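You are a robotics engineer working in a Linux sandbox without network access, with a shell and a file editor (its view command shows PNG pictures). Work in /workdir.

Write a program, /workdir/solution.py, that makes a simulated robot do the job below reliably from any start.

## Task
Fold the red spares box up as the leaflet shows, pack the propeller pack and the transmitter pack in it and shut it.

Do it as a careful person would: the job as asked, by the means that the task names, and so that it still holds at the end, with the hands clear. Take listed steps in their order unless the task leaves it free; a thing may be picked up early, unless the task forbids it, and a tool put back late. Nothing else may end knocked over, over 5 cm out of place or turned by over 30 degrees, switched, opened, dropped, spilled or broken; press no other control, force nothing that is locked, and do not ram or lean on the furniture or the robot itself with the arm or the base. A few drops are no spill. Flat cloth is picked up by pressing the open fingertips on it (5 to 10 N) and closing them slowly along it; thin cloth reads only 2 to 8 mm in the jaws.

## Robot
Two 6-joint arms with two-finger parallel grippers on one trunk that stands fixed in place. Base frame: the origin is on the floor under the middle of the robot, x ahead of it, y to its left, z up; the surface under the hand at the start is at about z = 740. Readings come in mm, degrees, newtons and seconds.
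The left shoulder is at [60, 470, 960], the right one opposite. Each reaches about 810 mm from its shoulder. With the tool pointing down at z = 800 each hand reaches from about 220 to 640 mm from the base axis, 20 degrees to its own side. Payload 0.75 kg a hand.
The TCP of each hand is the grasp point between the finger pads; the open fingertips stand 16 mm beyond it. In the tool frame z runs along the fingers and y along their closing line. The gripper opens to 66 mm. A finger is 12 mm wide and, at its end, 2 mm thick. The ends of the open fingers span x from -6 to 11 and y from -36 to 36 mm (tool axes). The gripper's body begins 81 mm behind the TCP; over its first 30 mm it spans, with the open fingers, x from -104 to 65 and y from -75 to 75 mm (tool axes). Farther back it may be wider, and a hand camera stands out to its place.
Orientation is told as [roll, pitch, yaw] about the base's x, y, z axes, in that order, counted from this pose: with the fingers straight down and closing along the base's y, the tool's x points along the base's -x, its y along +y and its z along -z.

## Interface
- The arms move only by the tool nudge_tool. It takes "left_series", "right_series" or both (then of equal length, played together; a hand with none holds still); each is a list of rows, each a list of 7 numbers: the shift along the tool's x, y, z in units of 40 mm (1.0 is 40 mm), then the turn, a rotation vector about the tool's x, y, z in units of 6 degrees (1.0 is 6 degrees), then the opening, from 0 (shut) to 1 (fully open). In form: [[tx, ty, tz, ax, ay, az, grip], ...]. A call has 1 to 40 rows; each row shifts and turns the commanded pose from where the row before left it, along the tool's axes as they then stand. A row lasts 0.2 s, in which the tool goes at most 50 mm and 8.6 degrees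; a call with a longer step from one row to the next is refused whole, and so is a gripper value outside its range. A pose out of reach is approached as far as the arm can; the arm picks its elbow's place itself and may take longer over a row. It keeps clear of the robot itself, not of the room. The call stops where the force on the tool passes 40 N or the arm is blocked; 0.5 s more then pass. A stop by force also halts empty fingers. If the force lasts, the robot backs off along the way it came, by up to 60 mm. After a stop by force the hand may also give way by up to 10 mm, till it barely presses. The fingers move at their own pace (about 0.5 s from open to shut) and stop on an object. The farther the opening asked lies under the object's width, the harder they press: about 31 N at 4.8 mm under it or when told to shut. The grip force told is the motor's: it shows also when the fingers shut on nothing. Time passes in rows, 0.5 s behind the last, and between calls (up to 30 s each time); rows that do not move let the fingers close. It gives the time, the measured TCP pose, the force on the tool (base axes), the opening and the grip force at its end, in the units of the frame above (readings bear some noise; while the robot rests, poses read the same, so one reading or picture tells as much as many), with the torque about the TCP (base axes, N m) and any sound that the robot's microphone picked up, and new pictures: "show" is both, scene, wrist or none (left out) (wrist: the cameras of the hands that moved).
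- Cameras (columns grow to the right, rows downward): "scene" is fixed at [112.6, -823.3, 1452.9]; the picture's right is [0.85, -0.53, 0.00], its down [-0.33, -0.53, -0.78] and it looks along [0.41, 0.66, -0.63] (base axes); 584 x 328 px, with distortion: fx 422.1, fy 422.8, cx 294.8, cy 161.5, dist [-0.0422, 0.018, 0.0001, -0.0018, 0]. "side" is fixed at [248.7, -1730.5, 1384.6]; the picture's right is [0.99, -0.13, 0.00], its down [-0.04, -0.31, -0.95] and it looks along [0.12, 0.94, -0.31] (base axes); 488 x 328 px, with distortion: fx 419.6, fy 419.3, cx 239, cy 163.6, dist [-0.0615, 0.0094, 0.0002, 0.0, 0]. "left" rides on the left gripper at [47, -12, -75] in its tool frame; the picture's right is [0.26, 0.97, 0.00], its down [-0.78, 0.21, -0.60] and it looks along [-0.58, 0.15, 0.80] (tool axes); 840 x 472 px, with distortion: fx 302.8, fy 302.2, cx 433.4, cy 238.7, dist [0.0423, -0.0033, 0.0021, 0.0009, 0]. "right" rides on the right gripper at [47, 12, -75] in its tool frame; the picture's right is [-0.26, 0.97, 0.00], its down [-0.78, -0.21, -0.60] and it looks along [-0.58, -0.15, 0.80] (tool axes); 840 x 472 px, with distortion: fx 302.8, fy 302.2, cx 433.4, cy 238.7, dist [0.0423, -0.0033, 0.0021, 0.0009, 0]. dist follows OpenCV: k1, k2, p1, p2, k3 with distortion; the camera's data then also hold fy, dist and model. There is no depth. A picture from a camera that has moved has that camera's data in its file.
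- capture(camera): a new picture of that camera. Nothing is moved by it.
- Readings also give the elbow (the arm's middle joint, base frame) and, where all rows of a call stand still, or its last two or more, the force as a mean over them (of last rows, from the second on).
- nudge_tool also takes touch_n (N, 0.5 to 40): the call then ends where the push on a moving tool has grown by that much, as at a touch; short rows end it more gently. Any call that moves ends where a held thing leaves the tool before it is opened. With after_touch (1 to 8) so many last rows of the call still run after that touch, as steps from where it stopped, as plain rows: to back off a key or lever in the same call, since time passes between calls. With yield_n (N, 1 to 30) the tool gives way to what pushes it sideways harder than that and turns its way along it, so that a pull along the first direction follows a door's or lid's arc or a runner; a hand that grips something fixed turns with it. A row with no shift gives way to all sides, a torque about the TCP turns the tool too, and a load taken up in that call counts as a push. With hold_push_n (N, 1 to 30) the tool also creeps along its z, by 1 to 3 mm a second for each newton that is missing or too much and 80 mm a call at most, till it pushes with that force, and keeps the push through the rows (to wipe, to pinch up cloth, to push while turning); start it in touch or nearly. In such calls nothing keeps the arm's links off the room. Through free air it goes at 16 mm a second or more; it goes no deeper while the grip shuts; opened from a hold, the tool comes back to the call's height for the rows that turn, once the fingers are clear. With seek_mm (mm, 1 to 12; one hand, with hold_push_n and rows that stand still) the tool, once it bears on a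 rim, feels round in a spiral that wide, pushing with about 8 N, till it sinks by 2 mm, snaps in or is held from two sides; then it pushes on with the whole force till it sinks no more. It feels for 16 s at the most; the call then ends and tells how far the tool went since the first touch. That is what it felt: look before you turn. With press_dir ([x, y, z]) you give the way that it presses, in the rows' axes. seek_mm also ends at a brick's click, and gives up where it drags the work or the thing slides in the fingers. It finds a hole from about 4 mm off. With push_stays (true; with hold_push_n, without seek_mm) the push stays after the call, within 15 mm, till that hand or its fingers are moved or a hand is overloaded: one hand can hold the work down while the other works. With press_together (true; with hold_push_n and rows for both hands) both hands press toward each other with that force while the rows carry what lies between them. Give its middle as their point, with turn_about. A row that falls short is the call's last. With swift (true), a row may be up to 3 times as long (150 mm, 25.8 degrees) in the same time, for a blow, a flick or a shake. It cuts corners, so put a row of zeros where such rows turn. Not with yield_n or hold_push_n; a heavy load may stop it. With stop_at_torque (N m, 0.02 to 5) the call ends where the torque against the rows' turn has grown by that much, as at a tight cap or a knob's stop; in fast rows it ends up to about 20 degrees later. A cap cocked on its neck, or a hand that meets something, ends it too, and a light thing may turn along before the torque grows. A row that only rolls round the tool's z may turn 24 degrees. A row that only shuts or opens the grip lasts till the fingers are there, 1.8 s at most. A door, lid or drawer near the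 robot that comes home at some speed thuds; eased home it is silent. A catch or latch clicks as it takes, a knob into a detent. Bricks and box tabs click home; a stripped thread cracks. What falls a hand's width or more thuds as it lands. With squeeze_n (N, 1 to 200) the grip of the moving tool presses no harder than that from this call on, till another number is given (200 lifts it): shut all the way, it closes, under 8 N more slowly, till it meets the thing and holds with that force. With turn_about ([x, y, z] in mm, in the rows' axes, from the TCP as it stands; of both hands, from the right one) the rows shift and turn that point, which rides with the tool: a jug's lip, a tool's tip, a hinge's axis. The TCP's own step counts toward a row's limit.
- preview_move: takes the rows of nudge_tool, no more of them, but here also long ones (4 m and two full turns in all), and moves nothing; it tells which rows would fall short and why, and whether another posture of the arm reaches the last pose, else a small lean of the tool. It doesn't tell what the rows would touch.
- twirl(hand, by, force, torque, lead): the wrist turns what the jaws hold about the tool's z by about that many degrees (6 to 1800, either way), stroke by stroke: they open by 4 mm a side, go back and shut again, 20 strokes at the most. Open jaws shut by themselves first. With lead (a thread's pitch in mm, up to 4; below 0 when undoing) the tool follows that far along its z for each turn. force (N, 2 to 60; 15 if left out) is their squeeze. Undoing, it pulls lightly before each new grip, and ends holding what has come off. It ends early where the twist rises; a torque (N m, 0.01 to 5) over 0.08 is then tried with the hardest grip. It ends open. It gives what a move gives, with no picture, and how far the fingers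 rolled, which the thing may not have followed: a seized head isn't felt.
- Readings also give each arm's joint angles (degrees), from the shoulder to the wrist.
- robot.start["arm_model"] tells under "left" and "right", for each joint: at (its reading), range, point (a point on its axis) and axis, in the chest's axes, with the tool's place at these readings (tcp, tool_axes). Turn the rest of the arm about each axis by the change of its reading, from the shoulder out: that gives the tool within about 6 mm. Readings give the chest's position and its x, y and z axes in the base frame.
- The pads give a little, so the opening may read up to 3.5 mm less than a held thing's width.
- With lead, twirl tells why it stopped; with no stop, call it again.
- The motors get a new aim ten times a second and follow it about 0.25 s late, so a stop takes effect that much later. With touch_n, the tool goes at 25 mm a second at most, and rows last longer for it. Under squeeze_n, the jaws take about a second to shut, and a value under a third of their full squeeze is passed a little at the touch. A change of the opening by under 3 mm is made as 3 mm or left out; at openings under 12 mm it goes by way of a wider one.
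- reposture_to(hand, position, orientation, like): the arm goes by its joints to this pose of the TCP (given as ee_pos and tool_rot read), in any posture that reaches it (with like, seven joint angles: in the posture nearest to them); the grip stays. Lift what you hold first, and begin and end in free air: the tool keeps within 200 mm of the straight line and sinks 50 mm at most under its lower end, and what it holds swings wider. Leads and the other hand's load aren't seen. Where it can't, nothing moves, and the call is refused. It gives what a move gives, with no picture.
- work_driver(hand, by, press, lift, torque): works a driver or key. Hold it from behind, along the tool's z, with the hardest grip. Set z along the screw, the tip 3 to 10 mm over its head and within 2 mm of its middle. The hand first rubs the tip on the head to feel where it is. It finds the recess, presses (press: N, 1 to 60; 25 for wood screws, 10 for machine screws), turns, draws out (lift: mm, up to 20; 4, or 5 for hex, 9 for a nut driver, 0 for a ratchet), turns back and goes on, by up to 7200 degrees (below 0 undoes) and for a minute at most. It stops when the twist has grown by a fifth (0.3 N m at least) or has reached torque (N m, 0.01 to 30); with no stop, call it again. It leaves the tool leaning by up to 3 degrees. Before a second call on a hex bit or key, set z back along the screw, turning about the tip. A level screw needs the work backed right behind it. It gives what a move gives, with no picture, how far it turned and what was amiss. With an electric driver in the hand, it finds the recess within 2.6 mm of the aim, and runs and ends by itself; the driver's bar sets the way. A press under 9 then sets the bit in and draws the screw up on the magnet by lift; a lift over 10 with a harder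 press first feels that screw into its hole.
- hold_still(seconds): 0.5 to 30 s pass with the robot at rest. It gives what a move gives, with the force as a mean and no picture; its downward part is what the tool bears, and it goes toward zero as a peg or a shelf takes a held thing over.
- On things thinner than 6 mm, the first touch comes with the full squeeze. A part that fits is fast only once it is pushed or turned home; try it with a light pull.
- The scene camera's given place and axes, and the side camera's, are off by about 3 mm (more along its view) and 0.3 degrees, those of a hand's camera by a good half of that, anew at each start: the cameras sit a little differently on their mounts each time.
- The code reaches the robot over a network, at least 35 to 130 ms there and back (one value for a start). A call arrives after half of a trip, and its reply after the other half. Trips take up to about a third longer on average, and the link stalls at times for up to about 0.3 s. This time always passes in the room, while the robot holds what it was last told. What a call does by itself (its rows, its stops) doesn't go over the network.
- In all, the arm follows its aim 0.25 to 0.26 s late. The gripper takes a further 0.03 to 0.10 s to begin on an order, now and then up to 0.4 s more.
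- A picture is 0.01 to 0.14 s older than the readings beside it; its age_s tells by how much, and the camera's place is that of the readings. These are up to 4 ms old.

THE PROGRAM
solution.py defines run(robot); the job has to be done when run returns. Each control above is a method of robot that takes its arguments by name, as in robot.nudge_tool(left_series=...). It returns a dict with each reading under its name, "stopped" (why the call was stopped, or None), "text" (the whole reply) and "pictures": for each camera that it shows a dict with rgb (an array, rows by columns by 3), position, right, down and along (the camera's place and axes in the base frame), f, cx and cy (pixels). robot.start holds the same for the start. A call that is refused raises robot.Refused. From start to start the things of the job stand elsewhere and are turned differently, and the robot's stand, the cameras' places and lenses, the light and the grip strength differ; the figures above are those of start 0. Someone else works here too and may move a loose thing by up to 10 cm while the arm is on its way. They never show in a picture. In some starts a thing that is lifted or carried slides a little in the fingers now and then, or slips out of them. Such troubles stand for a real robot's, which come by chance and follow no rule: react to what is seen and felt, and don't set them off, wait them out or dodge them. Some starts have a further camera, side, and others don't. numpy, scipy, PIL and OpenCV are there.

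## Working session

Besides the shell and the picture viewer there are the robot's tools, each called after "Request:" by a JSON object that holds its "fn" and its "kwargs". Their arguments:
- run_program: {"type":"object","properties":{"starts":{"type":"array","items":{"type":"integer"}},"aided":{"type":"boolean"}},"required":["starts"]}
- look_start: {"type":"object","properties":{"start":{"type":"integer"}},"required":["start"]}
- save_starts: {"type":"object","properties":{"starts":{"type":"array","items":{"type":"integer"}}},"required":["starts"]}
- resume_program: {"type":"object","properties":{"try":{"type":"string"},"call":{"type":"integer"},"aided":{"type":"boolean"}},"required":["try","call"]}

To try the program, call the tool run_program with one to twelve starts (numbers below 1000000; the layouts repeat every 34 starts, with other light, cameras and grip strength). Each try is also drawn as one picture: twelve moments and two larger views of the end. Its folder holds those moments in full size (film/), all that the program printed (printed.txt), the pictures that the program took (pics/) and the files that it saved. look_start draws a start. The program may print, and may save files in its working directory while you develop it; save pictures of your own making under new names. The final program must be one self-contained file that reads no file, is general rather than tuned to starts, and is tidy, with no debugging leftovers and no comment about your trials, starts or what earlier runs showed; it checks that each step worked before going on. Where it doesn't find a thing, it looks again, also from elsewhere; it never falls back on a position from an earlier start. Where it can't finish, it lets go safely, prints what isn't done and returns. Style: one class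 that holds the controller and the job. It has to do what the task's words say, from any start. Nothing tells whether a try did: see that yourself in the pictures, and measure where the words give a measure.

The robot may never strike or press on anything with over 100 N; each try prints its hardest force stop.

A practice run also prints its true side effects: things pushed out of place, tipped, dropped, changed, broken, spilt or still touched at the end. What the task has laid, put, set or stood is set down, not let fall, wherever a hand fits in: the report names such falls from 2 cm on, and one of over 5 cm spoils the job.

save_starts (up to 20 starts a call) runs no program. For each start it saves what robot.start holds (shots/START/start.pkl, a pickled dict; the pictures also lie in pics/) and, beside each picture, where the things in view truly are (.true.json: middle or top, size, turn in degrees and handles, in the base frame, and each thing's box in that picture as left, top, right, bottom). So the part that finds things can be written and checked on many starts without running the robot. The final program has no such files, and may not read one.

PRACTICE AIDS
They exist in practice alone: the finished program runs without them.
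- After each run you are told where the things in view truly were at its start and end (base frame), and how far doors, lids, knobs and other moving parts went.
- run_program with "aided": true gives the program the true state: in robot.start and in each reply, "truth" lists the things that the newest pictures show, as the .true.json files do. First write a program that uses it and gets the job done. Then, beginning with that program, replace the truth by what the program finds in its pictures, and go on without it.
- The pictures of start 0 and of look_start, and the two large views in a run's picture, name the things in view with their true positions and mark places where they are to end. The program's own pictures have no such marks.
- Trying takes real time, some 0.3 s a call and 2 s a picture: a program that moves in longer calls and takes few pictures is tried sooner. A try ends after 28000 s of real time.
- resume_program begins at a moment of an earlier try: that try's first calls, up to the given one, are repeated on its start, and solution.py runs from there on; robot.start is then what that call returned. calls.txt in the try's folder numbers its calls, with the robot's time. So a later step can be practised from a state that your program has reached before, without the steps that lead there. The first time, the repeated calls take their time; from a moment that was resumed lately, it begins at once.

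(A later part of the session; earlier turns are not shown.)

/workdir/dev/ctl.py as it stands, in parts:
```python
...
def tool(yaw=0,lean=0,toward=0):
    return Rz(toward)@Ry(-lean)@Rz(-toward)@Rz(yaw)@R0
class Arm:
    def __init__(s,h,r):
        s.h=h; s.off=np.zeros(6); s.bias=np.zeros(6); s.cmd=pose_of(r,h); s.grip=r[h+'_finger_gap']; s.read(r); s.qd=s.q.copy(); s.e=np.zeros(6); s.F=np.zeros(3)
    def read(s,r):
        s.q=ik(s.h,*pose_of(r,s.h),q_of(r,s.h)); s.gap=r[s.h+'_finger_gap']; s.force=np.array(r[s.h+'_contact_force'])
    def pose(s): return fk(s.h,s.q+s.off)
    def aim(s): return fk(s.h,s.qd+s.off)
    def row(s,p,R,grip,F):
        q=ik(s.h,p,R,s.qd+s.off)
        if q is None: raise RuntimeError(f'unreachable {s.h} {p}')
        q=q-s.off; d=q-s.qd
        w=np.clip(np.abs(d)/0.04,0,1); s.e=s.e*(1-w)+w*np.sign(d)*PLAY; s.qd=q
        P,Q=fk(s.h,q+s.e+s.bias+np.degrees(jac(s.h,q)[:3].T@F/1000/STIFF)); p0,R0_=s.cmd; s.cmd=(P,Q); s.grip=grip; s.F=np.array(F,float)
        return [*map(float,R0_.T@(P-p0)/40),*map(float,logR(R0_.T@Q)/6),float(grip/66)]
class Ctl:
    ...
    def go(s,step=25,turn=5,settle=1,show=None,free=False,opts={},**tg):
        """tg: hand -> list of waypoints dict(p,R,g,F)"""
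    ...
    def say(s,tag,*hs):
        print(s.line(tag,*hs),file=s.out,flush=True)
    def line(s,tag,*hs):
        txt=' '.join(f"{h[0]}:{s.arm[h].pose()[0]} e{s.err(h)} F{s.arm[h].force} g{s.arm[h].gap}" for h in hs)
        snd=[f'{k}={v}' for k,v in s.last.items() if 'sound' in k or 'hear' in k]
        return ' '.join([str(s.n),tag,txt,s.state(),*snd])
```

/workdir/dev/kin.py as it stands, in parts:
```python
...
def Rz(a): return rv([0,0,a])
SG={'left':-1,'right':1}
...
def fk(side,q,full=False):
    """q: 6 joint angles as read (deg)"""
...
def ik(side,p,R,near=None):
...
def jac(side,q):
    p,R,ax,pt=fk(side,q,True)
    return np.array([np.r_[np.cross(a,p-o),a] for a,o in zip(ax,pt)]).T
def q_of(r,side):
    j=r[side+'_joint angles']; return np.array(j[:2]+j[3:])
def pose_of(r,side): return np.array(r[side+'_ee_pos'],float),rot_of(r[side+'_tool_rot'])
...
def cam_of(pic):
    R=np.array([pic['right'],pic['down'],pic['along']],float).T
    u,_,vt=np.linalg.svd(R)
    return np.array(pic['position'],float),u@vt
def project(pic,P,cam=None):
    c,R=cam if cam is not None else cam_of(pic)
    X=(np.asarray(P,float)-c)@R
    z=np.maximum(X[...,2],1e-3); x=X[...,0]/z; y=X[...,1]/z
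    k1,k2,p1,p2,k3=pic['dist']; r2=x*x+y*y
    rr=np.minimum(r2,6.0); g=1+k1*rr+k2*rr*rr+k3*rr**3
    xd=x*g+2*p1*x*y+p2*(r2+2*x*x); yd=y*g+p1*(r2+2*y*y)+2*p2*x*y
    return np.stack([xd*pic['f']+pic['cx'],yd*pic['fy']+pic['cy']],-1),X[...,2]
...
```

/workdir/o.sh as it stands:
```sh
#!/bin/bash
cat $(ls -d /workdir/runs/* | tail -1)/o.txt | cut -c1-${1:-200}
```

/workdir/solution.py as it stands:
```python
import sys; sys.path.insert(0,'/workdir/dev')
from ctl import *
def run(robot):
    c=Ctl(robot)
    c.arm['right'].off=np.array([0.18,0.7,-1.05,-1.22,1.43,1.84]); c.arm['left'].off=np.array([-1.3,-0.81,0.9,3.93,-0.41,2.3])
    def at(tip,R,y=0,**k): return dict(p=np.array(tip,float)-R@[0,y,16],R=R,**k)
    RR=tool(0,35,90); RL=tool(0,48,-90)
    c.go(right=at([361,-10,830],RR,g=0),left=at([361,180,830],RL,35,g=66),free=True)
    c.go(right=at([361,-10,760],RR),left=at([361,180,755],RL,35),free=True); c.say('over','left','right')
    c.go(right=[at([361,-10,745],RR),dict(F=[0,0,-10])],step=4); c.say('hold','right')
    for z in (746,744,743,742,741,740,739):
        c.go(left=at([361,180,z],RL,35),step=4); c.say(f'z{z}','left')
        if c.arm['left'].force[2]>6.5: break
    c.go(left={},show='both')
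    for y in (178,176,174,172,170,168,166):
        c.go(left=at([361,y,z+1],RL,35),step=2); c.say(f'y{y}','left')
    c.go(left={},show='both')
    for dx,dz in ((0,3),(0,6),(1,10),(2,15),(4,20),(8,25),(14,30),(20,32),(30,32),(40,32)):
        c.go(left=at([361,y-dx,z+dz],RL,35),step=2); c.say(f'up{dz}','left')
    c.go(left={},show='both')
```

Request:
{"fn": "run_program", "kwargs": {"starts": [17], "aided": true}}

```text
start 17: the program ran to its end; ended at 36 s after 27 calls; force stops 0; side effects: kit box is still touched; picture: runs/012_start17/film.png
truly, at the start (base frame, mm): red spares box middle [361.0, -15.0, 741.0], turned 180.0 degrees; propeller pack middle [392.0, 272.0, 749.0], turned -150.0 degrees; red spares box inside top [361.0, -17.0, 743.0], turned 180.0 degrees; transmitter pack middle [654.0, 157.0, 749.0], turned 97.0 degrees; red spares box right side middle [249.0, -15.0, 741.0], turned to 0.0 degrees (shut 90.0, open 0.0); red spares box right back ear middle [249.0, -122.0, 741.0], turned to 0.0 degrees (shut 90.0, open 0.0); red spares box back wall middle [361.0, -122.0, 741.0], turned to -0.0 degrees (shut 90.0, open 0.0); red spares box right front ear middle [249.0, 93.0, 741.0], turned to -0.0 degrees (shut 90.0, open 0.0); red spares box front wall middle [361.0, 92.0, 741.0], turned to -0.0 degrees (shut 90.0, open 0.0); red spares box right lid wing middle [259.0, -227.0, 741.0], turned to 0.0 degrees (shut 90.0, open 0.0); red spares box lid middle [361.0, -224.0, 741.0], turned to 0.0 degrees (shut 90.0, open 0.0); red spares box wall top middle [361.0, 121.0, 741.0], turned to -0.0 degrees (shut 90.0, open 0.0); red spares box left side middle [473.0, -15.0, 741.0], turned to 0.0 degrees (shut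 90.0, open 0.0); red spares box left back ear middle [473.0, -122.0, 741.0], turned to 0.0 degrees (shut 90.0, open 0.0); red spares box inner wall middle [361.0, 150.0, 741.0], turned to -0.0 degrees (shut 90.0, open 0.0); red spares box left front ear middle [473.0, 92.0, 741.0], turned to -0.0 degrees (shut 90.0, open 0.0)
truly, at the end (base frame, mm): red spares box middle [362.0, -16.0, 741.0], turned 180.0 degrees; propeller pack middle [391.0, 271.0, 749.0], turned -150.0 degrees; red spares box inside top [362.0, -18.0, 743.0], turned 180.0 degrees; transmitter pack middle [654.0, 157.0, 749.0], turned 97.0 degrees; red spares box wall top middle [363.0, 120.0, 742.0], turned to -0.0 degrees (shut 90.0, open 0.0); red spares box front wall middle [362.0, 91.0, 741.0], turned to 0.0 degrees (shut 90.0, open 0.0); red spares box inner wall middle [363.0, 148.0, 742.0], turned to 0.0 degrees (shut 90.0, open 0.0); red spares box back wall middle [361.0, -124.0, 741.0], turned to 0.0 degrees (shut 90.0, open 0.0); red spares box left side middle [474.0, -17.0, 741.0], turned to 0.0 degrees (shut 90.0, open 0.0); red spares box right side middle [249.0, -15.0, 741.0], turned to 0.0 degrees (shut 90.0, open 0.0); red spares box right front ear middle [250.0, 92.0, 742.0], turned to -0.0 degrees (shut 90.0, open 0.0); red spares box left front ear middle [474.0, 90.0, 742.0], turned to -0.0 degrees (shut 90.0, open 0.0); red spares box left back ear middle [473.0, -124.0, 742.0], turned to 0.0 degrees (shut 90.0, open 0.0); red spares box right back ear middle [249.0, -122.0, 742.0], turned to 0.0 degrees (shut 90.0, open 0.0); red spares box lid middle [360.0, -226.0, 741.0], turned to -0.0 degrees (shut 90.0, open 0.0); red spares box left lid wing middle [462.0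, -230.0, 741.0], turned to -0.0 degrees (shut 90.0, open 0.0)
truly, parts that move: red spares box right side turns from 90 (shut) to 0 (open) degrees: 0 at the start, 0 to 0 on the way, 0 at the end; red spares box right back ear turns from 90 (shut) to 0 (open) degrees: 0 at the start, 0 to 0 on the way, 0 at the end; red spares box back wall turns from 90 (shut) to 0 (open) degrees: -0 at the start, -0 to -0 on the way, 0 at the end; red spares box right front ear turns from 90 (shut) to 0 (open) degrees: -0 at the start, -0 to -0 on the way, -0 at the end; red spares box front wall turns from 90 (shut) to 0 (open) degrees: -0 at the start, -0 to -0 on the way, 0 at the end; red spares box right lid wing turns from 90 (shut) to 0 (open) degrees: 0 at the start, 0 to 0 on the way, 0 at the end; red spares box lid turns from 90 (shut) to 0 (open) degrees: 0 at the start, 0 to 0 on the way, -0 at the end; red spares box wall top turns from 90 (shut) to 0 (open) degrees: -0 at the start, -0 to -0 on the way, -0 at the end
```

```bash
cd /workdir; ./o.sh
```

```text
2 over l:[362.5 169.2 790.5] e[ 1.5  0.7 -1.2] F[-5.   2.4  4.6] g66.0 r:[362.6 -19.8 773. ] e[ 1.6 -0.6 -0.1] F[-5.2 -6.6  4.8] g0.0 box [361.0, -15.0, 741.0] 180.0 t0 
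3 hold r:[361.9 -19.9 755.3] e[ 0.9 -0.8 -2.8] F[0.8 0.2 9.5] g0.0 box [361.0, -15.0, 741.0] 180.0 t0 
4 z746 l:[363.5 168.8 782.7] e[ 2.5  0.4 -0. ] F[-5.7  3.1  4.3] g66.0 box [361.0, -15.0, 741.0] 180.0 t0 
5 z744 l:[363.8 168.9 781. ] e[2.8 0.4 0.3] F[-5.4  3.6  3.7] g66.0 box [361.0, -15.0, 741.0] 180.0 t0 
6 z743 l:[364.3 168.6 781. ] e[3.3 0.2 1.3] F[-4.2  2.6  5. ] g66.0 box [361.0, -15.0, 741.0] 180.0 t0 
7 z742 l:[364.6 168.  780.8] e[ 3.6 -0.4  2.1] F[-4.7  3.1  7.3] g65.8 box [361.0, -15.0, 741.0] 180.0 t0 
9 y178 l:[362.2 165.6 780.8] e[ 1.2 -0.9  1.1] F[-2.9  2.2 -3.9] g66.0 box [361.0, -15.0, 741.0] 180.0 t0 
10 y176 l:[362.  164.  780.4] e[ 1.  -0.5  0.7] F[-4.9  4.1  4.3] g66.0 box [361.0, -15.0, 741.0] 180.0 t0 
11 y174 l:[362.3 163.7 780.2] e[1.3 1.2 0.5] F[-6.4  8.3  6.3] g66.0 box [361.0, -15.0, 741.0] 180.0 t0 
12 y172 l:[362.4 163.5 780.2] e[1.4 3.  0.5] F[-7.4 12.3 10.2] g66.0 box [361.0, -15.0, 741.0] 180.0 t0 
13 y170 l:[363.1 162.9 780.1] e[2.1 4.4 0.4] F[-9.3 16.5 13.7] g66.0 box [361.0, -16.0, 741.0] 180.0 t0 
14 y168 l:[363.7 162.4 779.8] e[2.7 6.  0.1] F[-9.8 16.7 12.2] g66.0 box [361.0, -16.0, 741.0] 180.0 t0 
15 y166 l:[364.4 162.1 779.9] e[3.4 7.6 0.2] F[-10.8  18.2  12.6] g66.0 box [361.0, -16.0, 741.0] 180.0 t0 
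17 up3 l:[364.4 161.7 780. ] e[ 3.4  7.2 -1.7] F[ 7.8  4.7 -2.8] g66.0 box [362.0, -17.0, 741.0] 180.0 t0 
18 up6 l:[357.7 156.  781.5] e[-3.3  1.6 -3.2] F[ 1.3 -2.  -5.4] g66.0 box [362.0, -17.0, 741.0] 180.0 t0 
19 up10 l:[356.9 156.  783.1] e[-4.1  2.5 -5.7] F[-0.2  0.4 -6. ] g66.0 box [362.0, -16.0, 741.0] 180.0 t0 
20 up15 l:[357.6 155.  788.7] e[-3.4  2.5 -5. ] F[ 1.8 -1.  -6.1] g66.0 box [362.0, -16.0, 741.0] 180.0 t0 
21 up20 l:[359.8 150.8 796.2] e[-1.2  0.3 -2.6] F[-2.5  0.8 -5.9] g66.0 box [362.0, -16.0, 741.0] 180.0 t0 
22 up25 l:[359.6 146.6 800.4] e[-1.4  0.2 -3.3] F[-1.7  2.4 -5. ] g66.0 box [362.0, -16.0, 741.0] 180.0 t0 
23 up30 l:[359.4 141.  804.7] e[-1.6  0.5 -4. ] F[-1.5  2.4 -5.7] g66.0 box [362.0, -16.0, 741.0] 180.0 t0 
24 up32 l:[359.6 135.4 807. ] e[-1.4  1.  -3.7] F[-1.7  2.2 -5.2] g66.0 box [362.0, -16.0, 741.0] 180.0 t0 
25 up32 l:[361.2 124.3 810.7] e[ 0.2 -0.2 -0. ] F[-6.1  4.9  3.3] g66.0 box [362.0, -16.0, 741.0] 180.0 t0 
26 up32 l:[360.7 114.7 809.1] e[-0.3  0.2 -1.6] F[-5.3  5.4  4.6] g66.0 box [362.0, -16.0, 741.0] 180.0 t0 
```

```bash
cd /workdir; ls runs/012_start17/pics runs/012_start17/film; cat > m.py <<'E'
#!/usr/bin/env python3
"""m.py out cols scale files[:x0,y0,x1,y1]..."""
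import sys,cv2,numpy as np
out,cols,sc=sys.argv[1],int(sys.argv[2]),float(sys.argv[3]); ims=[]
for f in sys.argv[4:]:
    crop=None
    if ':' in f: f,c=f.split(':'); crop=list(map(int,c.split(',')))
    im=cv2.imread(f)
    if crop: im=im[crop[1]:crop[3],crop[0]:crop[2]]
    im=cv2.resize(im,None,fx=sc,fy=sc,interpolation=cv2.INTER_CUBIC if sc>1 else cv2.INTER_AREA)
    cv2.putText(im,f.split('/')[-1][:-4],(4,14),0,.45,(0,255,255),1); ims.append(im)
H=max(i.shape[0] for i in ims); W=max(i.shape[1] for i in ims); rows=-(-len(ims)//cols)
M=np.zeros((rows*H,cols*W,3),np.uint8)
for k,i in enumerate(ims): M[k//cols*H:k//cols*H+i.shape[0],k%cols*W:k%cols*W+i.shape[1]]=i
cv2.imwrite('/workdir/view/'+out+'.png',M)
E
chmod +x m.py; P=runs/012_start17/pics; ./m.py a 2 1 $P/008_left.png $P/016_left.png
```

```text
runs/012_start17/film:
00_0s.png
01_7s.png
02_7s.png
03_12s.png
04_17s.png
05_20s.png
06_20s.png
07_27s.png
08_33s.png
09_36s.png
10_36s.png
11_36s.png

runs/012_start17/pics:
000_left.json
000_left.png
000_right.json
000_right.png
000_scene.json
000_scene.png
000_side.json
000_side.png
009_left.json
009_left.png
009_scene.json
009_scene.png
018_left.json
018_left.png
018_scene.json
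018_scene.png
031_left.json
031_left.png
031_scene.json
031_scene.png[ WARN:0@0.008] global loadsave.cpp:275 findDecoder imread_('runs/012_start17/pics/008_left.png'): can't open/read file: check file path/integrity
Traceback (most recent call last):
  File "/workdir/./m.py", line 10, in <module>
    im=cv2.resize(im,None,fx=sc,fy=sc,interpolation=cv2.INTER_CUBIC if sc>1 else cv2.INTER_AREA)
cv2.error: OpenCV(4.12.0) /io/opencv/modules/imgproc/src/resize.cpp:4208: error: (-215:Assertion failed) !ssize.empty() in function 'resize'
```

View /workdir/view/a.png

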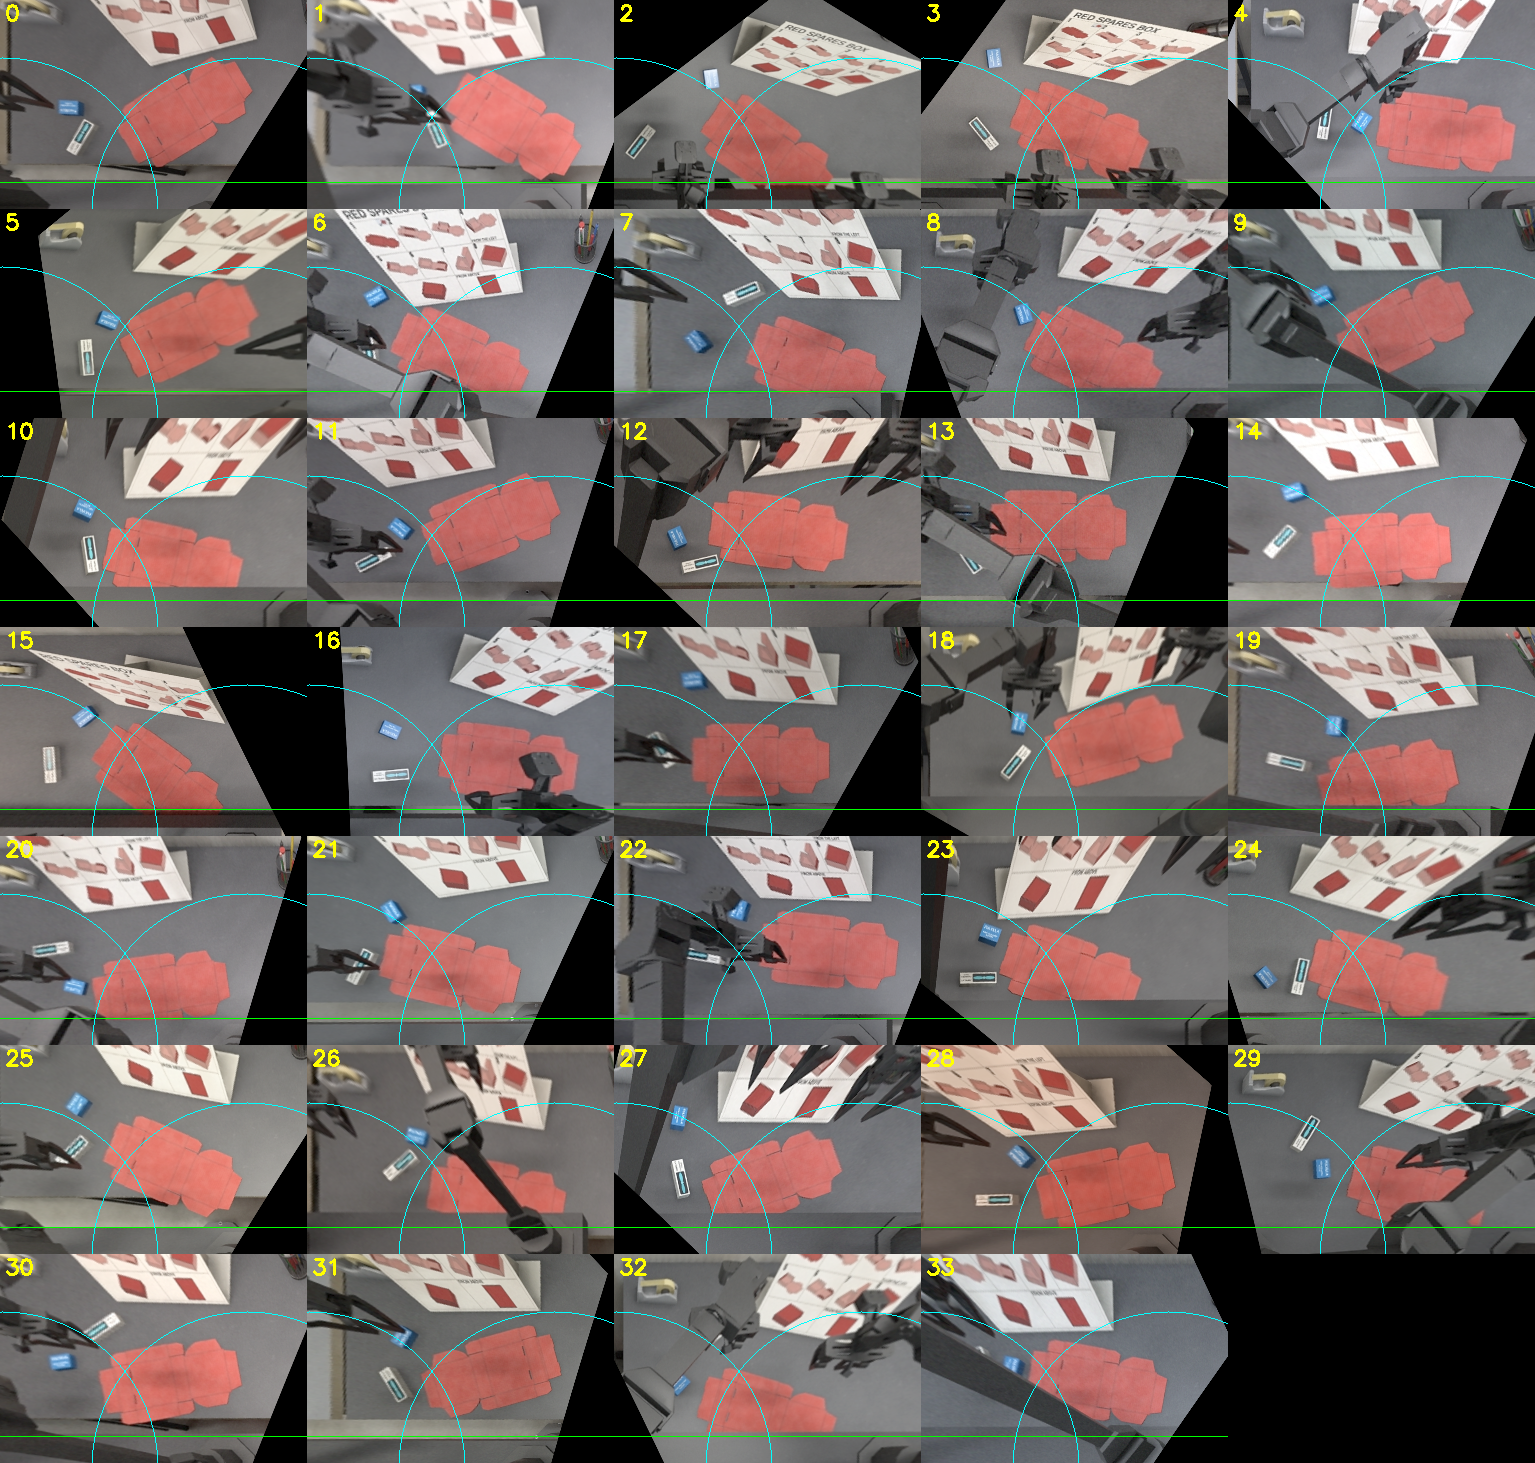

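```bash
cd /workdir; cp view/a.png view/layouts.png; P=runs/012_start17/pics; ./m.py a 2 1 $P/009_left.png $P/018_left.png $P/018_scene.png $P/031_left.png
```

```text
(no output)
```

View /workdir/view/a.png

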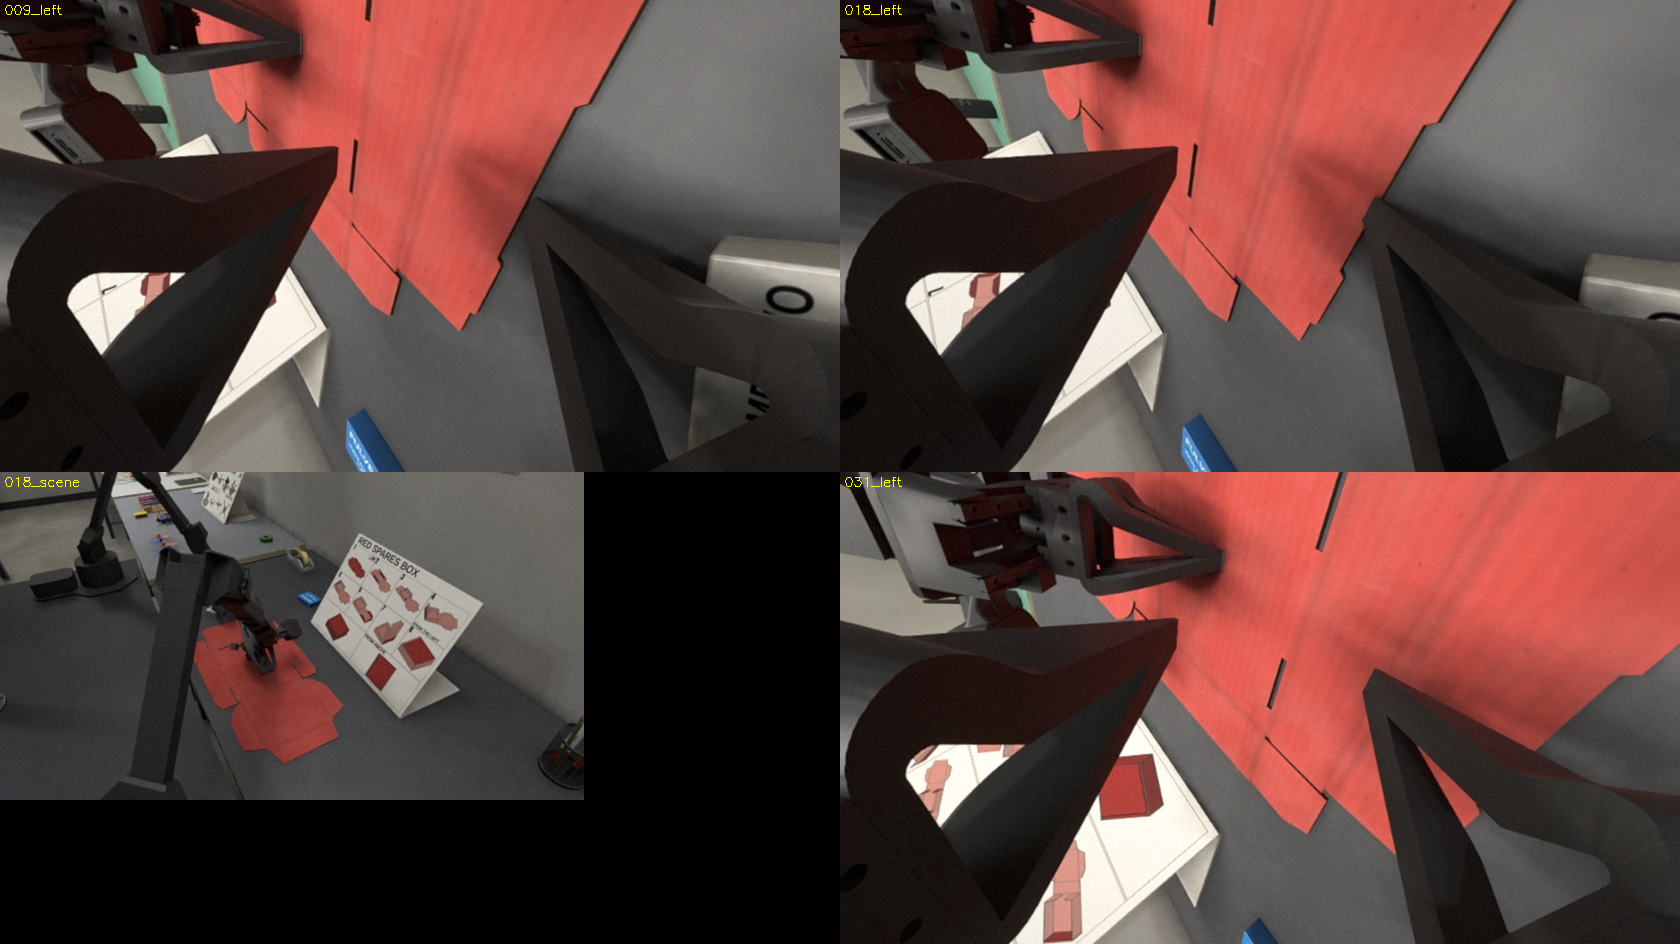

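```bash
cd /workdir; cat runs/006_start17/solution.py; ls runs/006_start17/pics | grep png
```

```text
import sys; sys.path.insert(0,'/workdir/dev')
from ctl0 import *
np.set_printoptions(suppress=True,precision=2,linewidth=200)
def run(robot):
    c=Ctl(robot)
    def rep(h,p,R):
        c.last=robot.reposture_to(hand=h,position=[float(v) for v in p],orientation=[float(v) for v in rpy_of(R)]); c.cmd[h]=(np.array(p,float),R)
    rep('left',[350,250,950],tool(-30,10,-50)); rep('right',[350,-150,900],tool(30,10,50))
    q0={h:ik(h,*c.cmd[h]) for h in SG}
    for j in range(6):
        for d in (4,0,-4,0):
            dq=np.zeros(6); dq[j]=d
            r=c.go(settle=1,step=10,turn=1.5,**{h:fk(h,q0[h]+dq) for h in SG})
    for k in range(6):
        dq=np.ones(6)*(3 if k%2 else -3)
        r=c.go(settle=1,step=10,turn=1.5,**{h:fk(h,q0[h]+dq) for h in SG})
    for k in range(4):
        r=robot.hold_still(seconds=3); c.log.append((dict(c.cmd),r))
    r=c.go(settle=1,**{h:fk(h,q0[h]) for h in SG})
    # look at the right hand
    c.go(left=([360,170,960],tool(-90,50,-90)))
    for yaw,g in ((0,1),(45,1),(90,1),(90,0),(135,0),(180,0),(0,0)):
        c.go(right=([360,-70,950],tool(yaw)),grip={'right':g},settle=3); r=robot.capture(camera='left'); c.log.append((dict(c.cmd),{**c.last,'pictures':r['pictures']}))
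    c.save()
000_left.png
000_right.png
000_scene.png
000_side.png
052_left.png
054_left.png
057_left.png
059_left.png
061_left.png
064_left.png
067_left.png
```

```bash
cd /workdir; cat > dev/grid.py <<'E'
import sys; sys.path.insert(0,'/workdir/dev')
from kin import *
import pickle
L=pickle.load(open('/workdir/runs/006_start17/log.pkl','rb'))
off={'right':np.array([0.18,0.7,-1.05,-1.22,1.43,1.84]),'left':np.array([-1.3,-0.81,0.9,3.93,-0.41,2.3])}
D=[r for _,r in L if r.get('pictures') and 'left' in r['pictures']][-7:]
ims=[]
for r in D:
    pic=r['pictures']['left']; P={}
    for h in SG:
        p,R=pose_of(r,h); q=ik(h,p,R,q_of(r,h)); P[h]=(p,R,*fk(h,q+off[h]))
    p0,R0_,p1,R1=P['left']; c,Rc=cam_of(pic); Dm=R1@R0_.T; cam=(p1+Dm@(c-p0),Dm@Rc)
    p,R=P['right'][2:]
    d=R.T@(cam[0]-p); print(d, r['right_finger_gap'])
    ax=0 if abs(d[1])>abs(d[0]) else 1
    u=np.arange(-130,130,.4); z=np.arange(-210,30,.4); U,Z=np.meshgrid(u,z); X=np.zeros(U.shape+(3,)); X[...,ax]=U; X[...,2]=Z
    if ax==0: X[...,1]=np.sign(d[1])*(r['right_finger_gap']/2+5)
    uv=project(pic,X@R.T+p,cam)[0].astype(np.float32)
    im=cv2.remap(pic['rgb'][...,::-1].copy(),uv[...,0],uv[...,1],cv2.INTER_CUBIC); im=(255*(im/255.)**.55).astype(np.uint8)
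    for v in range(-120,130,20):
        k=int((v+130)/.4); cv2.line(im,(k,0),(k,600),(0,200,0) if v else (0,0,255),1) ; cv2.putText(im,str(v),(k,12),0,.35,(0,255,255))
    for v in range(-200,30,20):
        k=int((v+210)/.4); cv2.line(im,(0,k),(650,k),(0,200,0) if v else (0,0,255),1); cv2.putText(im,str(v),(0,k),0,.35,(0,255,255))
    cv2.putText(im,'xy'[ax]+str(np.round(d)),(20,590),0,.5,(0,255,255)); ims.append(im)
cv2.imwrite('/workdir/view/a.png',np.vstack([np.hstack([ims[0],ims[2],ims[3]]),np.hstack([ims[4],ims[5],ims[6]])]))
E
python3 dev/grid.py
```

```text
[ 24.53772261 335.96617598 -44.30114339] 66.0
[-217.69226649  255.46234204  -43.64052974] 66.0
[-334.14965296   24.70636269  -43.57887953] 66.0
[-334.22690338   24.49941302  -43.10022403] 0.0
[-253.71979155 -218.47903947  -44.00417708] 0.0
[ -25.86859667 -333.74929166  -44.1241156 ] 0.0
[ 22.75392164 333.34550023 -44.34624903] 0.0
```

View /workdir/view/a.png

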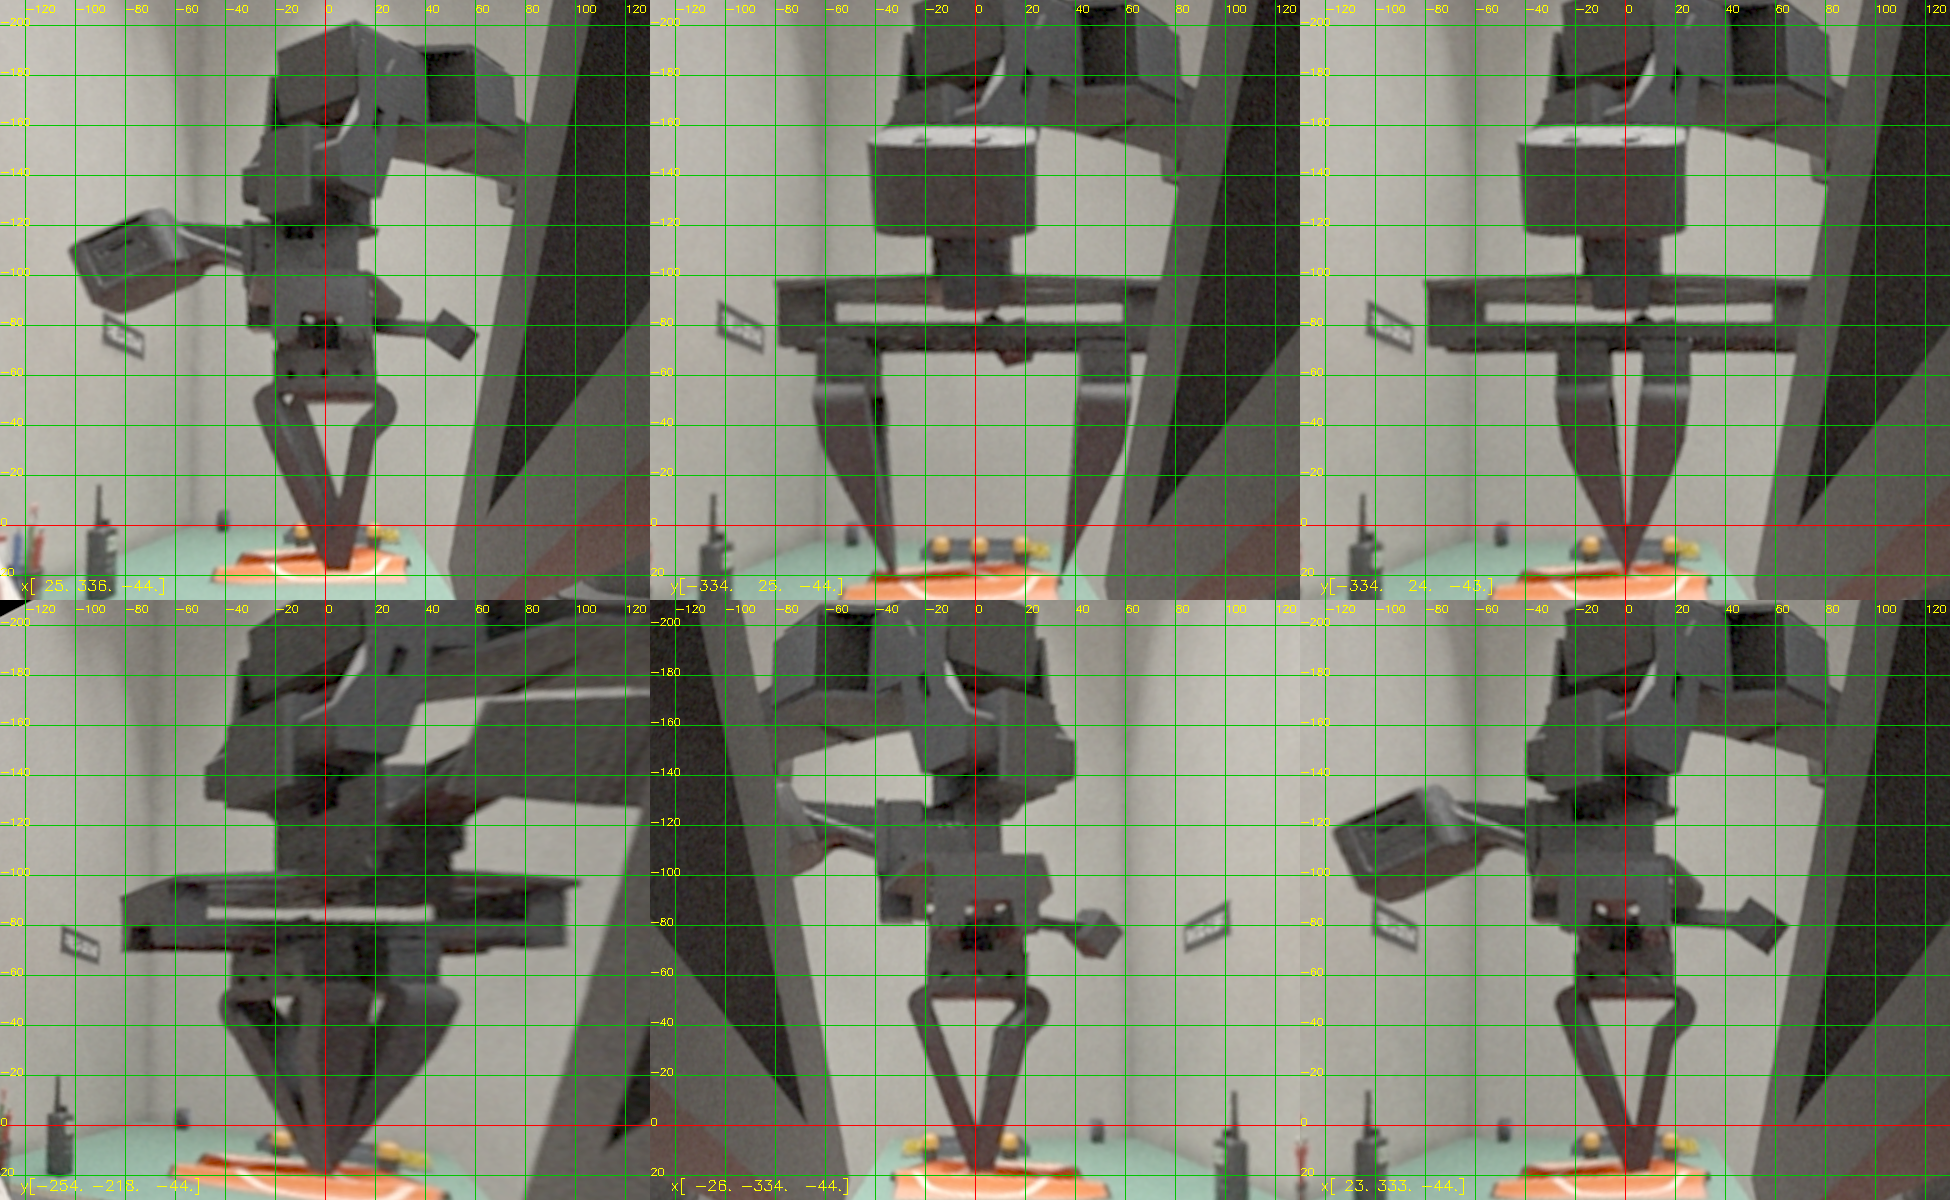

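```bash
cd /workdir; cat > solution.py <<'E'
import sys; sys.path.insert(0,'/workdir/dev')
from ctl import *
def run(robot):
    c=Ctl(robot)
    c.arm['right'].off=np.array([0.18,0.7,-1.05,-1.22,1.43,1.84]); c.arm['left'].off=np.array([-1.3,-0.81,0.9,3.93,-0.41,2.3])
    def at(tip,R,y=0,**k): return dict(p=np.array(tip,float)-R@[0,y,17],R=R,**k)
    RR=tool(0,35,90); RL=tool(0,36,-90)
    def tip(): p,R=c.arm['left'].pose(); return p+R@[0,34,17]
    c.go(right=at([361,20,830],RR,g=0),left=at([361,180,830],RL,34,g=66),free=True)
    c.go(right=at([361,20,760],RR),left=at([361,180,755],RL,34),free=True); c.say('over','left','right')
    c.go(right=[at([361,20,743],RR),dict(F=[0,0,-10])],step=4); c.say('hold','right')
    for z in (746,744,743,742,741,740,739,738):
        c.go(left=at([361,178,z],RL,34),step=4); c.say(f'z{z} {tip()}','left')
        if c.arm['left'].force[2]>6.5: break
    c.go(left={},show='both')
    for y in (176,174,172,170,168):
        c.go(left=at([361,y,z+1],RL,34),step=2); c.say(f'y{y} {tip()}','left')
    c.go(left={},show='both')
    for dx,dz in ((1,3),(2,6),(2,10),(2,15),(4,20),(8,25),(14,30),(20,32),(30,32),(40,32)):
        c.go(left=at([361,y-dx,z+dz],RL,34),step=2); c.say(f'up{dz} {tip()}','left')
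    c.go(left={},show='both')
E
echo
```

```text
(no output)
```

Request:
{"fn": "run_program", "kwargs": {"starts": [17], "aided": true}}

```text
start 17: the program ran to its end; ended at 35 s after 26 calls; force stops 0; side effects: kit box is still touched; picture: runs/013_start17/film.png
truly, at the start (base frame, mm): red spares box middle [361.0, -15.0, 741.0], turned 180.0 degrees; propeller pack middle [392.0, 272.0, 749.0], turned -150.0 degrees; red spares box inside top [361.0, -17.0, 743.0], turned 180.0 degrees; transmitter pack middle [654.0, 157.0, 749.0], turned 97.0 degrees; red spares box right side middle [249.0, -15.0, 741.0], turned to 0.0 degrees (shut 90.0, open 0.0); red spares box right back ear middle [249.0, -122.0, 741.0], turned to 0.0 degrees (shut 90.0, open 0.0); red spares box back wall middle [361.0, -122.0, 741.0], turned to -0.0 degrees (shut 90.0, open 0.0); red spares box right front ear middle [249.0, 93.0, 741.0], turned to -0.0 degrees (shut 90.0, open 0.0); red spares box front wall middle [361.0, 92.0, 741.0], turned to -0.0 degrees (shut 90.0, open 0.0); red spares box right lid wing middle [259.0, -227.0, 741.0], turned to 0.0 degrees (shut 90.0, open 0.0); red spares box lid middle [361.0, -224.0, 741.0], turned to 0.0 degrees (shut 90.0, open 0.0); red spares box wall top middle [361.0, 121.0, 741.0], turned to -0.0 degrees (shut 90.0, open 0.0); red spares box left side middle [473.0, -15.0, 741.0], turned to 0.0 degrees (shut 90.0, open 0.0); red spares box left back ear middle [473.0, -122.0, 741.0], turned to 0.0 degrees (shut 90.0, open 0.0); red spares box inner wall middle [361.0, 150.0, 741.0], turned to -0.0 degrees (shut 90.0, open 0.0); red spares box left front ear middle [473.0, 92.0, 741.0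], turned to -0.0 degrees (shut 90.0, open 0.0)
truly, at the end (base frame, mm): red spares box middle [361.0, -15.0, 741.0], turned 180.0 degrees; propeller pack middle [392.0, 272.0, 749.0], turned -150.0 degrees; red spares box inside top [361.0, -17.0, 743.0], turned 180.0 degrees; transmitter pack middle [654.0, 157.0, 749.0], turned 97.0 degrees; red spares box wall top middle [361.0, 121.0, 742.0], turned to 1.2 degrees (shut 90.0, open 0.0); red spares box front wall middle [361.0, 92.0, 742.0], turned to 0.5 degrees (shut 90.0, open 0.0); red spares box inner wall middle [361.0, 150.0, 743.0], turned to 1.3 degrees (shut 90.0, open 0.0); red spares box right side middle [249.0, -15.0, 741.0], turned to 0.0 degrees (shut 90.0, open 0.0); red spares box left side middle [473.0, -15.0, 741.0], turned to 0.0 degrees (shut 90.0, open 0.0); red spares box left front ear middle [473.0, 92.0, 742.0], turned to 0.0 degrees (shut 90.0, open 0.0); red spares box right front ear middle [249.0, 93.0, 742.0], turned to 0.0 degrees (shut 90.0, open 0.0); red spares box back wall middle [361.0, -122.0, 741.0], turned to 0.0 degrees (shut 90.0, open 0.0); red spares box right back ear middle [249.0, -122.0, 742.0], turned to 0.0 degrees (shut 90.0, open 0.0); red spares box left back ear middle [473.0, -122.0, 742.0], turned to 0.0 degrees (shut 90.0, open 0.0); red spares box lid middle [361.0, -224.0, 741.0], turned to -0.0 degrees (shut 90.0, open 0.0); red spares box right lid wing middle [259.0, -227.0, 741.0], turned to 0.0 degrees (shut 90.0, open 0.0)
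truly, parts that move: red spares box right side turns from 90 (shut) to 0 (open) degrees: 0 at the start, 0 to 0 on the way, 0 at the end; red spares box right back ear turns from 90 (shut) to 0 (open) degrees: 0 at the start, 0 to 0 on the way, 0 at the end; red spares box back wall turns from 90 (shut) to 0 (open) degrees: -0 at the start, -0 to -0 on the way, 0 at the end; red spares box right front ear turns from 90 (shut) to 0 (open) degrees: -0 at the start, -0 to -0 on the way, 0 at the end; red spares box front wall turns from 90 (shut) to 0 (open) degrees: -0 at the start, -0 to 1.6 on the way, 0.5 at the end; red spares box right lid wing turns from 90 (shut) to 0 (open) degrees: 0 at the start, 0 to 0 on the way, 0 at the end; red spares box lid turns from 90 (shut) to 0 (open) degrees: 0 at the start, 0 to 0 on the way, -0 at the end; red spares box wall top turns from 90 (shut) to 0 (open) degrees: -0 at the start, -0 to 1.2 on the way, 1.2 at the end
```

```bash
cd /workdir; ./o.sh
```

```text
2 over l:[360.  162.8 789.3] e[-1.   0.3  0.5] F[ 2.7 -2.4  3.5] g66.0 r:[363.    9.8 775. ] e[ 2.  -0.4  1. ] F[-5.3 -6.7  4.6] g0.0 box [361.0, -15.0, 741.0] 180.0 t0 
3 hold r:[360.5   9.7 755.2] e[-0.5 -0.5 -1.7] F[ 1.8  0.7 10.1] g0.0 box [361.0, -15.0, 741.0] 180.0 t0 
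4 z746 [362.9 178.6 746.2] l:[362.9 160.9 779.9] e[1.9 0.5 0.1] F[-4.2  3.6  4.6] g66.0 box [361.0, -15.0, 741.0] 180.0 t0 
5 z744 [363.5 178.3 744.4] l:[363.5 160.7 778.1] e[2.5 0.2 0.3] F[-5.4  5.1  4. ] g66.0 box [361.0, -15.0, 741.0] 180.0 t0 
6 z743 [363.7 177.8 743.1] l:[363.6 160.2 776.8] e[ 2.6 -0.3  0. ] F[-4.9  3.9  4.5] g66.0 box [361.0, -15.0, 741.0] 180.0 t0 
7 z742 [364.  178.  742.3] l:[363.9 160.4 776. ] e[ 2.9 -0.1  0.2] F[-5.2  4.1  5.1] g66.0 box [361.0, -15.0, 741.0] 180.0 t0 
8 z741 [364.  177.8 741.4] l:[364.  160.2 775.1] e[ 3.  -0.3  0.3] F[-5.9  4.7  6.7] g66.0 box [361.0, -15.0, 741.0] 180.0 t0 
10 y176 [365.2 176.3 742.3] l:[365.3 158.7 776. ] e[4.3 0.2 0.3] F[-3.5  1.6 -2.8] g66.0 box [361.0, -15.0, 741.0] 180.0 t0 
11 y174 [366.1 175.4 742. ] l:[366.  157.8 775.7] e[ 5.   1.3 -0.1] F[-1.2  4.2  3.7] g66.0 box [361.0, -15.0, 741.0] 180.0 t0 
12 y172 [366.  175.3 741.5] l:[366.  157.7 775.2] e[ 5.   3.2 -0.6] F[-3.3  7.8  5.4] g66.0 box [361.0, -15.0, 741.0] 180.0 t0 
13 y170 [366.1 175.3 741.5] l:[366.2 157.6 775.2] e[ 5.2  5.2 -0.6] F[-5.8 10.4  7. ] g66.0 box [361.0, -15.0, 741.0] 180.0 t0 
14 y168 [366.1 175.1 741.4] l:[366.4 157.4 775.1] e[ 5.4  7.  -0.7] F[-8.7 13.7  9.4] g66.0 box [361.0, -15.0, 741.0] 180.0 t0 
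16 up3 [366.2 175.2 741.2] l:[366.3 157.3 774.8] e[ 5.3  7.8 -3. ] F[ 1.1  8.3 -4.9] g66.0 box [361.0, -15.0, 741.0] 180.0 t0 
17 up6 [365.4 175.  741.7] l:[365.6 157.  775.2] e[ 4.6  8.5 -5.6] F[ 0.3  7.7 -5.7] g66.0 box [361.0, -15.0, 741.0] 180.0 t0 
18 up10 [365.5 174.8 745.3] l:[365.8 156.7 778.7] e[ 4.8  8.2 -6. ] F[ 8.6  2.4 -7.6] g66.0 box [361.0, -15.0, 741.0] 180.0 t0 fw=2
19 up15 [360.  169.2 752.2] l:[360.1 151.4 785.7] e[-0.9  2.9 -4. ] F[ 5.8 -4.1 -5.6] g66.0 box [361.0, -15.0, 741.0] 180.0 t0 iw=1 wt=1
20 up20 [360.9 165.2 757.3] l:[361.2 147.4 790.9] e[ 0.2  0.9 -3.9] F[-0.6  1.5 -5.6] g66.0 box [361.0, -15.0, 741.0] 180.0 t0 iw=1 wt=1
21 up25 [361.  161.8 762.5] l:[361.3 144.  796.1] e[ 0.3  1.5 -3.6] F[-1.7  1.4 -4.9] g66.0 box [361.0, -15.0, 741.0] 180.0 t0 iw=1 wt=1
22 up30 [360.7 155.5 767.4] l:[361.1 137.7 801. ] e[ 0.1  1.2 -3.7] F[-1.2  1.6 -5.3] g66.0 box [361.0, -15.0, 741.0] 180.0 t0 iw=1 wt=1
23 up32 [361.4 149.1 770.2] l:[361.7 131.4 803.9] e[ 0.7  0.9 -2.9] F[-6.   4.5  2.6] g66.0 box [361.0, -15.0, 741.0] 180.0 t0 iw=1 wt=1
24 up32 [362.3 139.2 772. ] l:[362.4 121.5 805.6] e[ 1.4  1.1 -1.1] F[-6.5  5.3  2.6] g66.0 box [361.0, -15.0, 741.0] 180.0 t0 iw=1 wt=1
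25 up32 [362.8 129.2 772.2] l:[363.  111.6 805.9] e[ 2.   1.1 -0.8] F[-5.7  6.   2.8] g66.0 box [361.0, -15.0, 741.0] 180.0 t0 iw=1 wt=1
```

```bash
cd /workdir; python3 - <<'E'
s=open('dev/ctl.py').read()
s=s.replace("s.F=np.zeros(3)\n    def read","s.F=np.zeros(3); s.at=np.array([3,0,17.])\n    def read")
s=s.replace("np.degrees(jac(s.h,q)[:3].T@F/1000/STIFF)","np.degrees(jac(s.h,q).T@np.r_[F,np.cross(R@s.at,F)]/1000/STIFF)")
open('dev/ctl.py','w').write(s)
E
cat > solution.py <<'E'
import sys; sys.path.insert(0,'/workdir/dev')
from ctl import *
def run(robot):
    c=Ctl(robot); A=c.arm['right']
    c.arm['right'].off=np.array([0.18,0.7,-1.05,-1.22,1.43,1.84]); c.arm['left'].off=np.array([-1.3,-0.81,0.9,3.93,-0.41,2.3])
    def at(tip,R,y=0,**k): return dict(p=np.array(tip,float)-R@[3,y,17],R=R,**k)
    RR=tool(-90,5,180); RL=tool(0,35,-90); RL=Rz(0)@tool(90,35,-90)
    print(RR[:,1],RR[:,0])
    def tip(): p,R=A.pose(); return p+R@[3,A.gap/2,17]
    c.go(right=at([505,-50,830],RR,33,g=66),left=at([340,-10,830],RL,g=66),free=True)
    c.go(right=at([505,-50,755],RR,33),left=at([340,-10,758],RL),free=True); c.say('over','left','right')
    c.go(left=[at([340,-10,744],RL),dict(F=[0,0,-15])],step=4); c.say('hold','left')
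    for z in (746,744,742,741,740,739,738):
        c.go(right=at([504,-50,z],RR,33),step=4); c.say(f'z{z} {tip()}','right')
        if A.force[2]>7.5: break
    c.go(right={},show='both')
    c.go(right=dict(g=54),settle=3); c.say(f'close {tip()}','right')
    A.at=np.array([3,27,17.])
    c.go(right=dict(F=[-10,0,0]),settle=2); c.say(f'load {tip()}','right','left')
    t0=tip(); t0[1]=-50; H=t0-[51,0,0]
    for th in (5,10,15,20,30,40,50,60):
        u=np.array([np.cos(np.radians(th)),0,np.sin(np.radians(th))])
        c.go(right=at(H+51*u,RR,27,F=-10*u+np.cross(u,[0,1,0])*2),step=2); c.say(f'th{th} {tip()}','right')
    c.go(right={},show='both')
    c.go(right=dict(F=[0,0,0])); c.say('unload','right')
    c.go(right=dict(p=A.aim()[0]+[10,0,15]),show='both'); c.say('off','right')
    robot.hold_still(seconds=10); c.go(right={}); c.say('later')
E
echo
```

```text
(no output)
```

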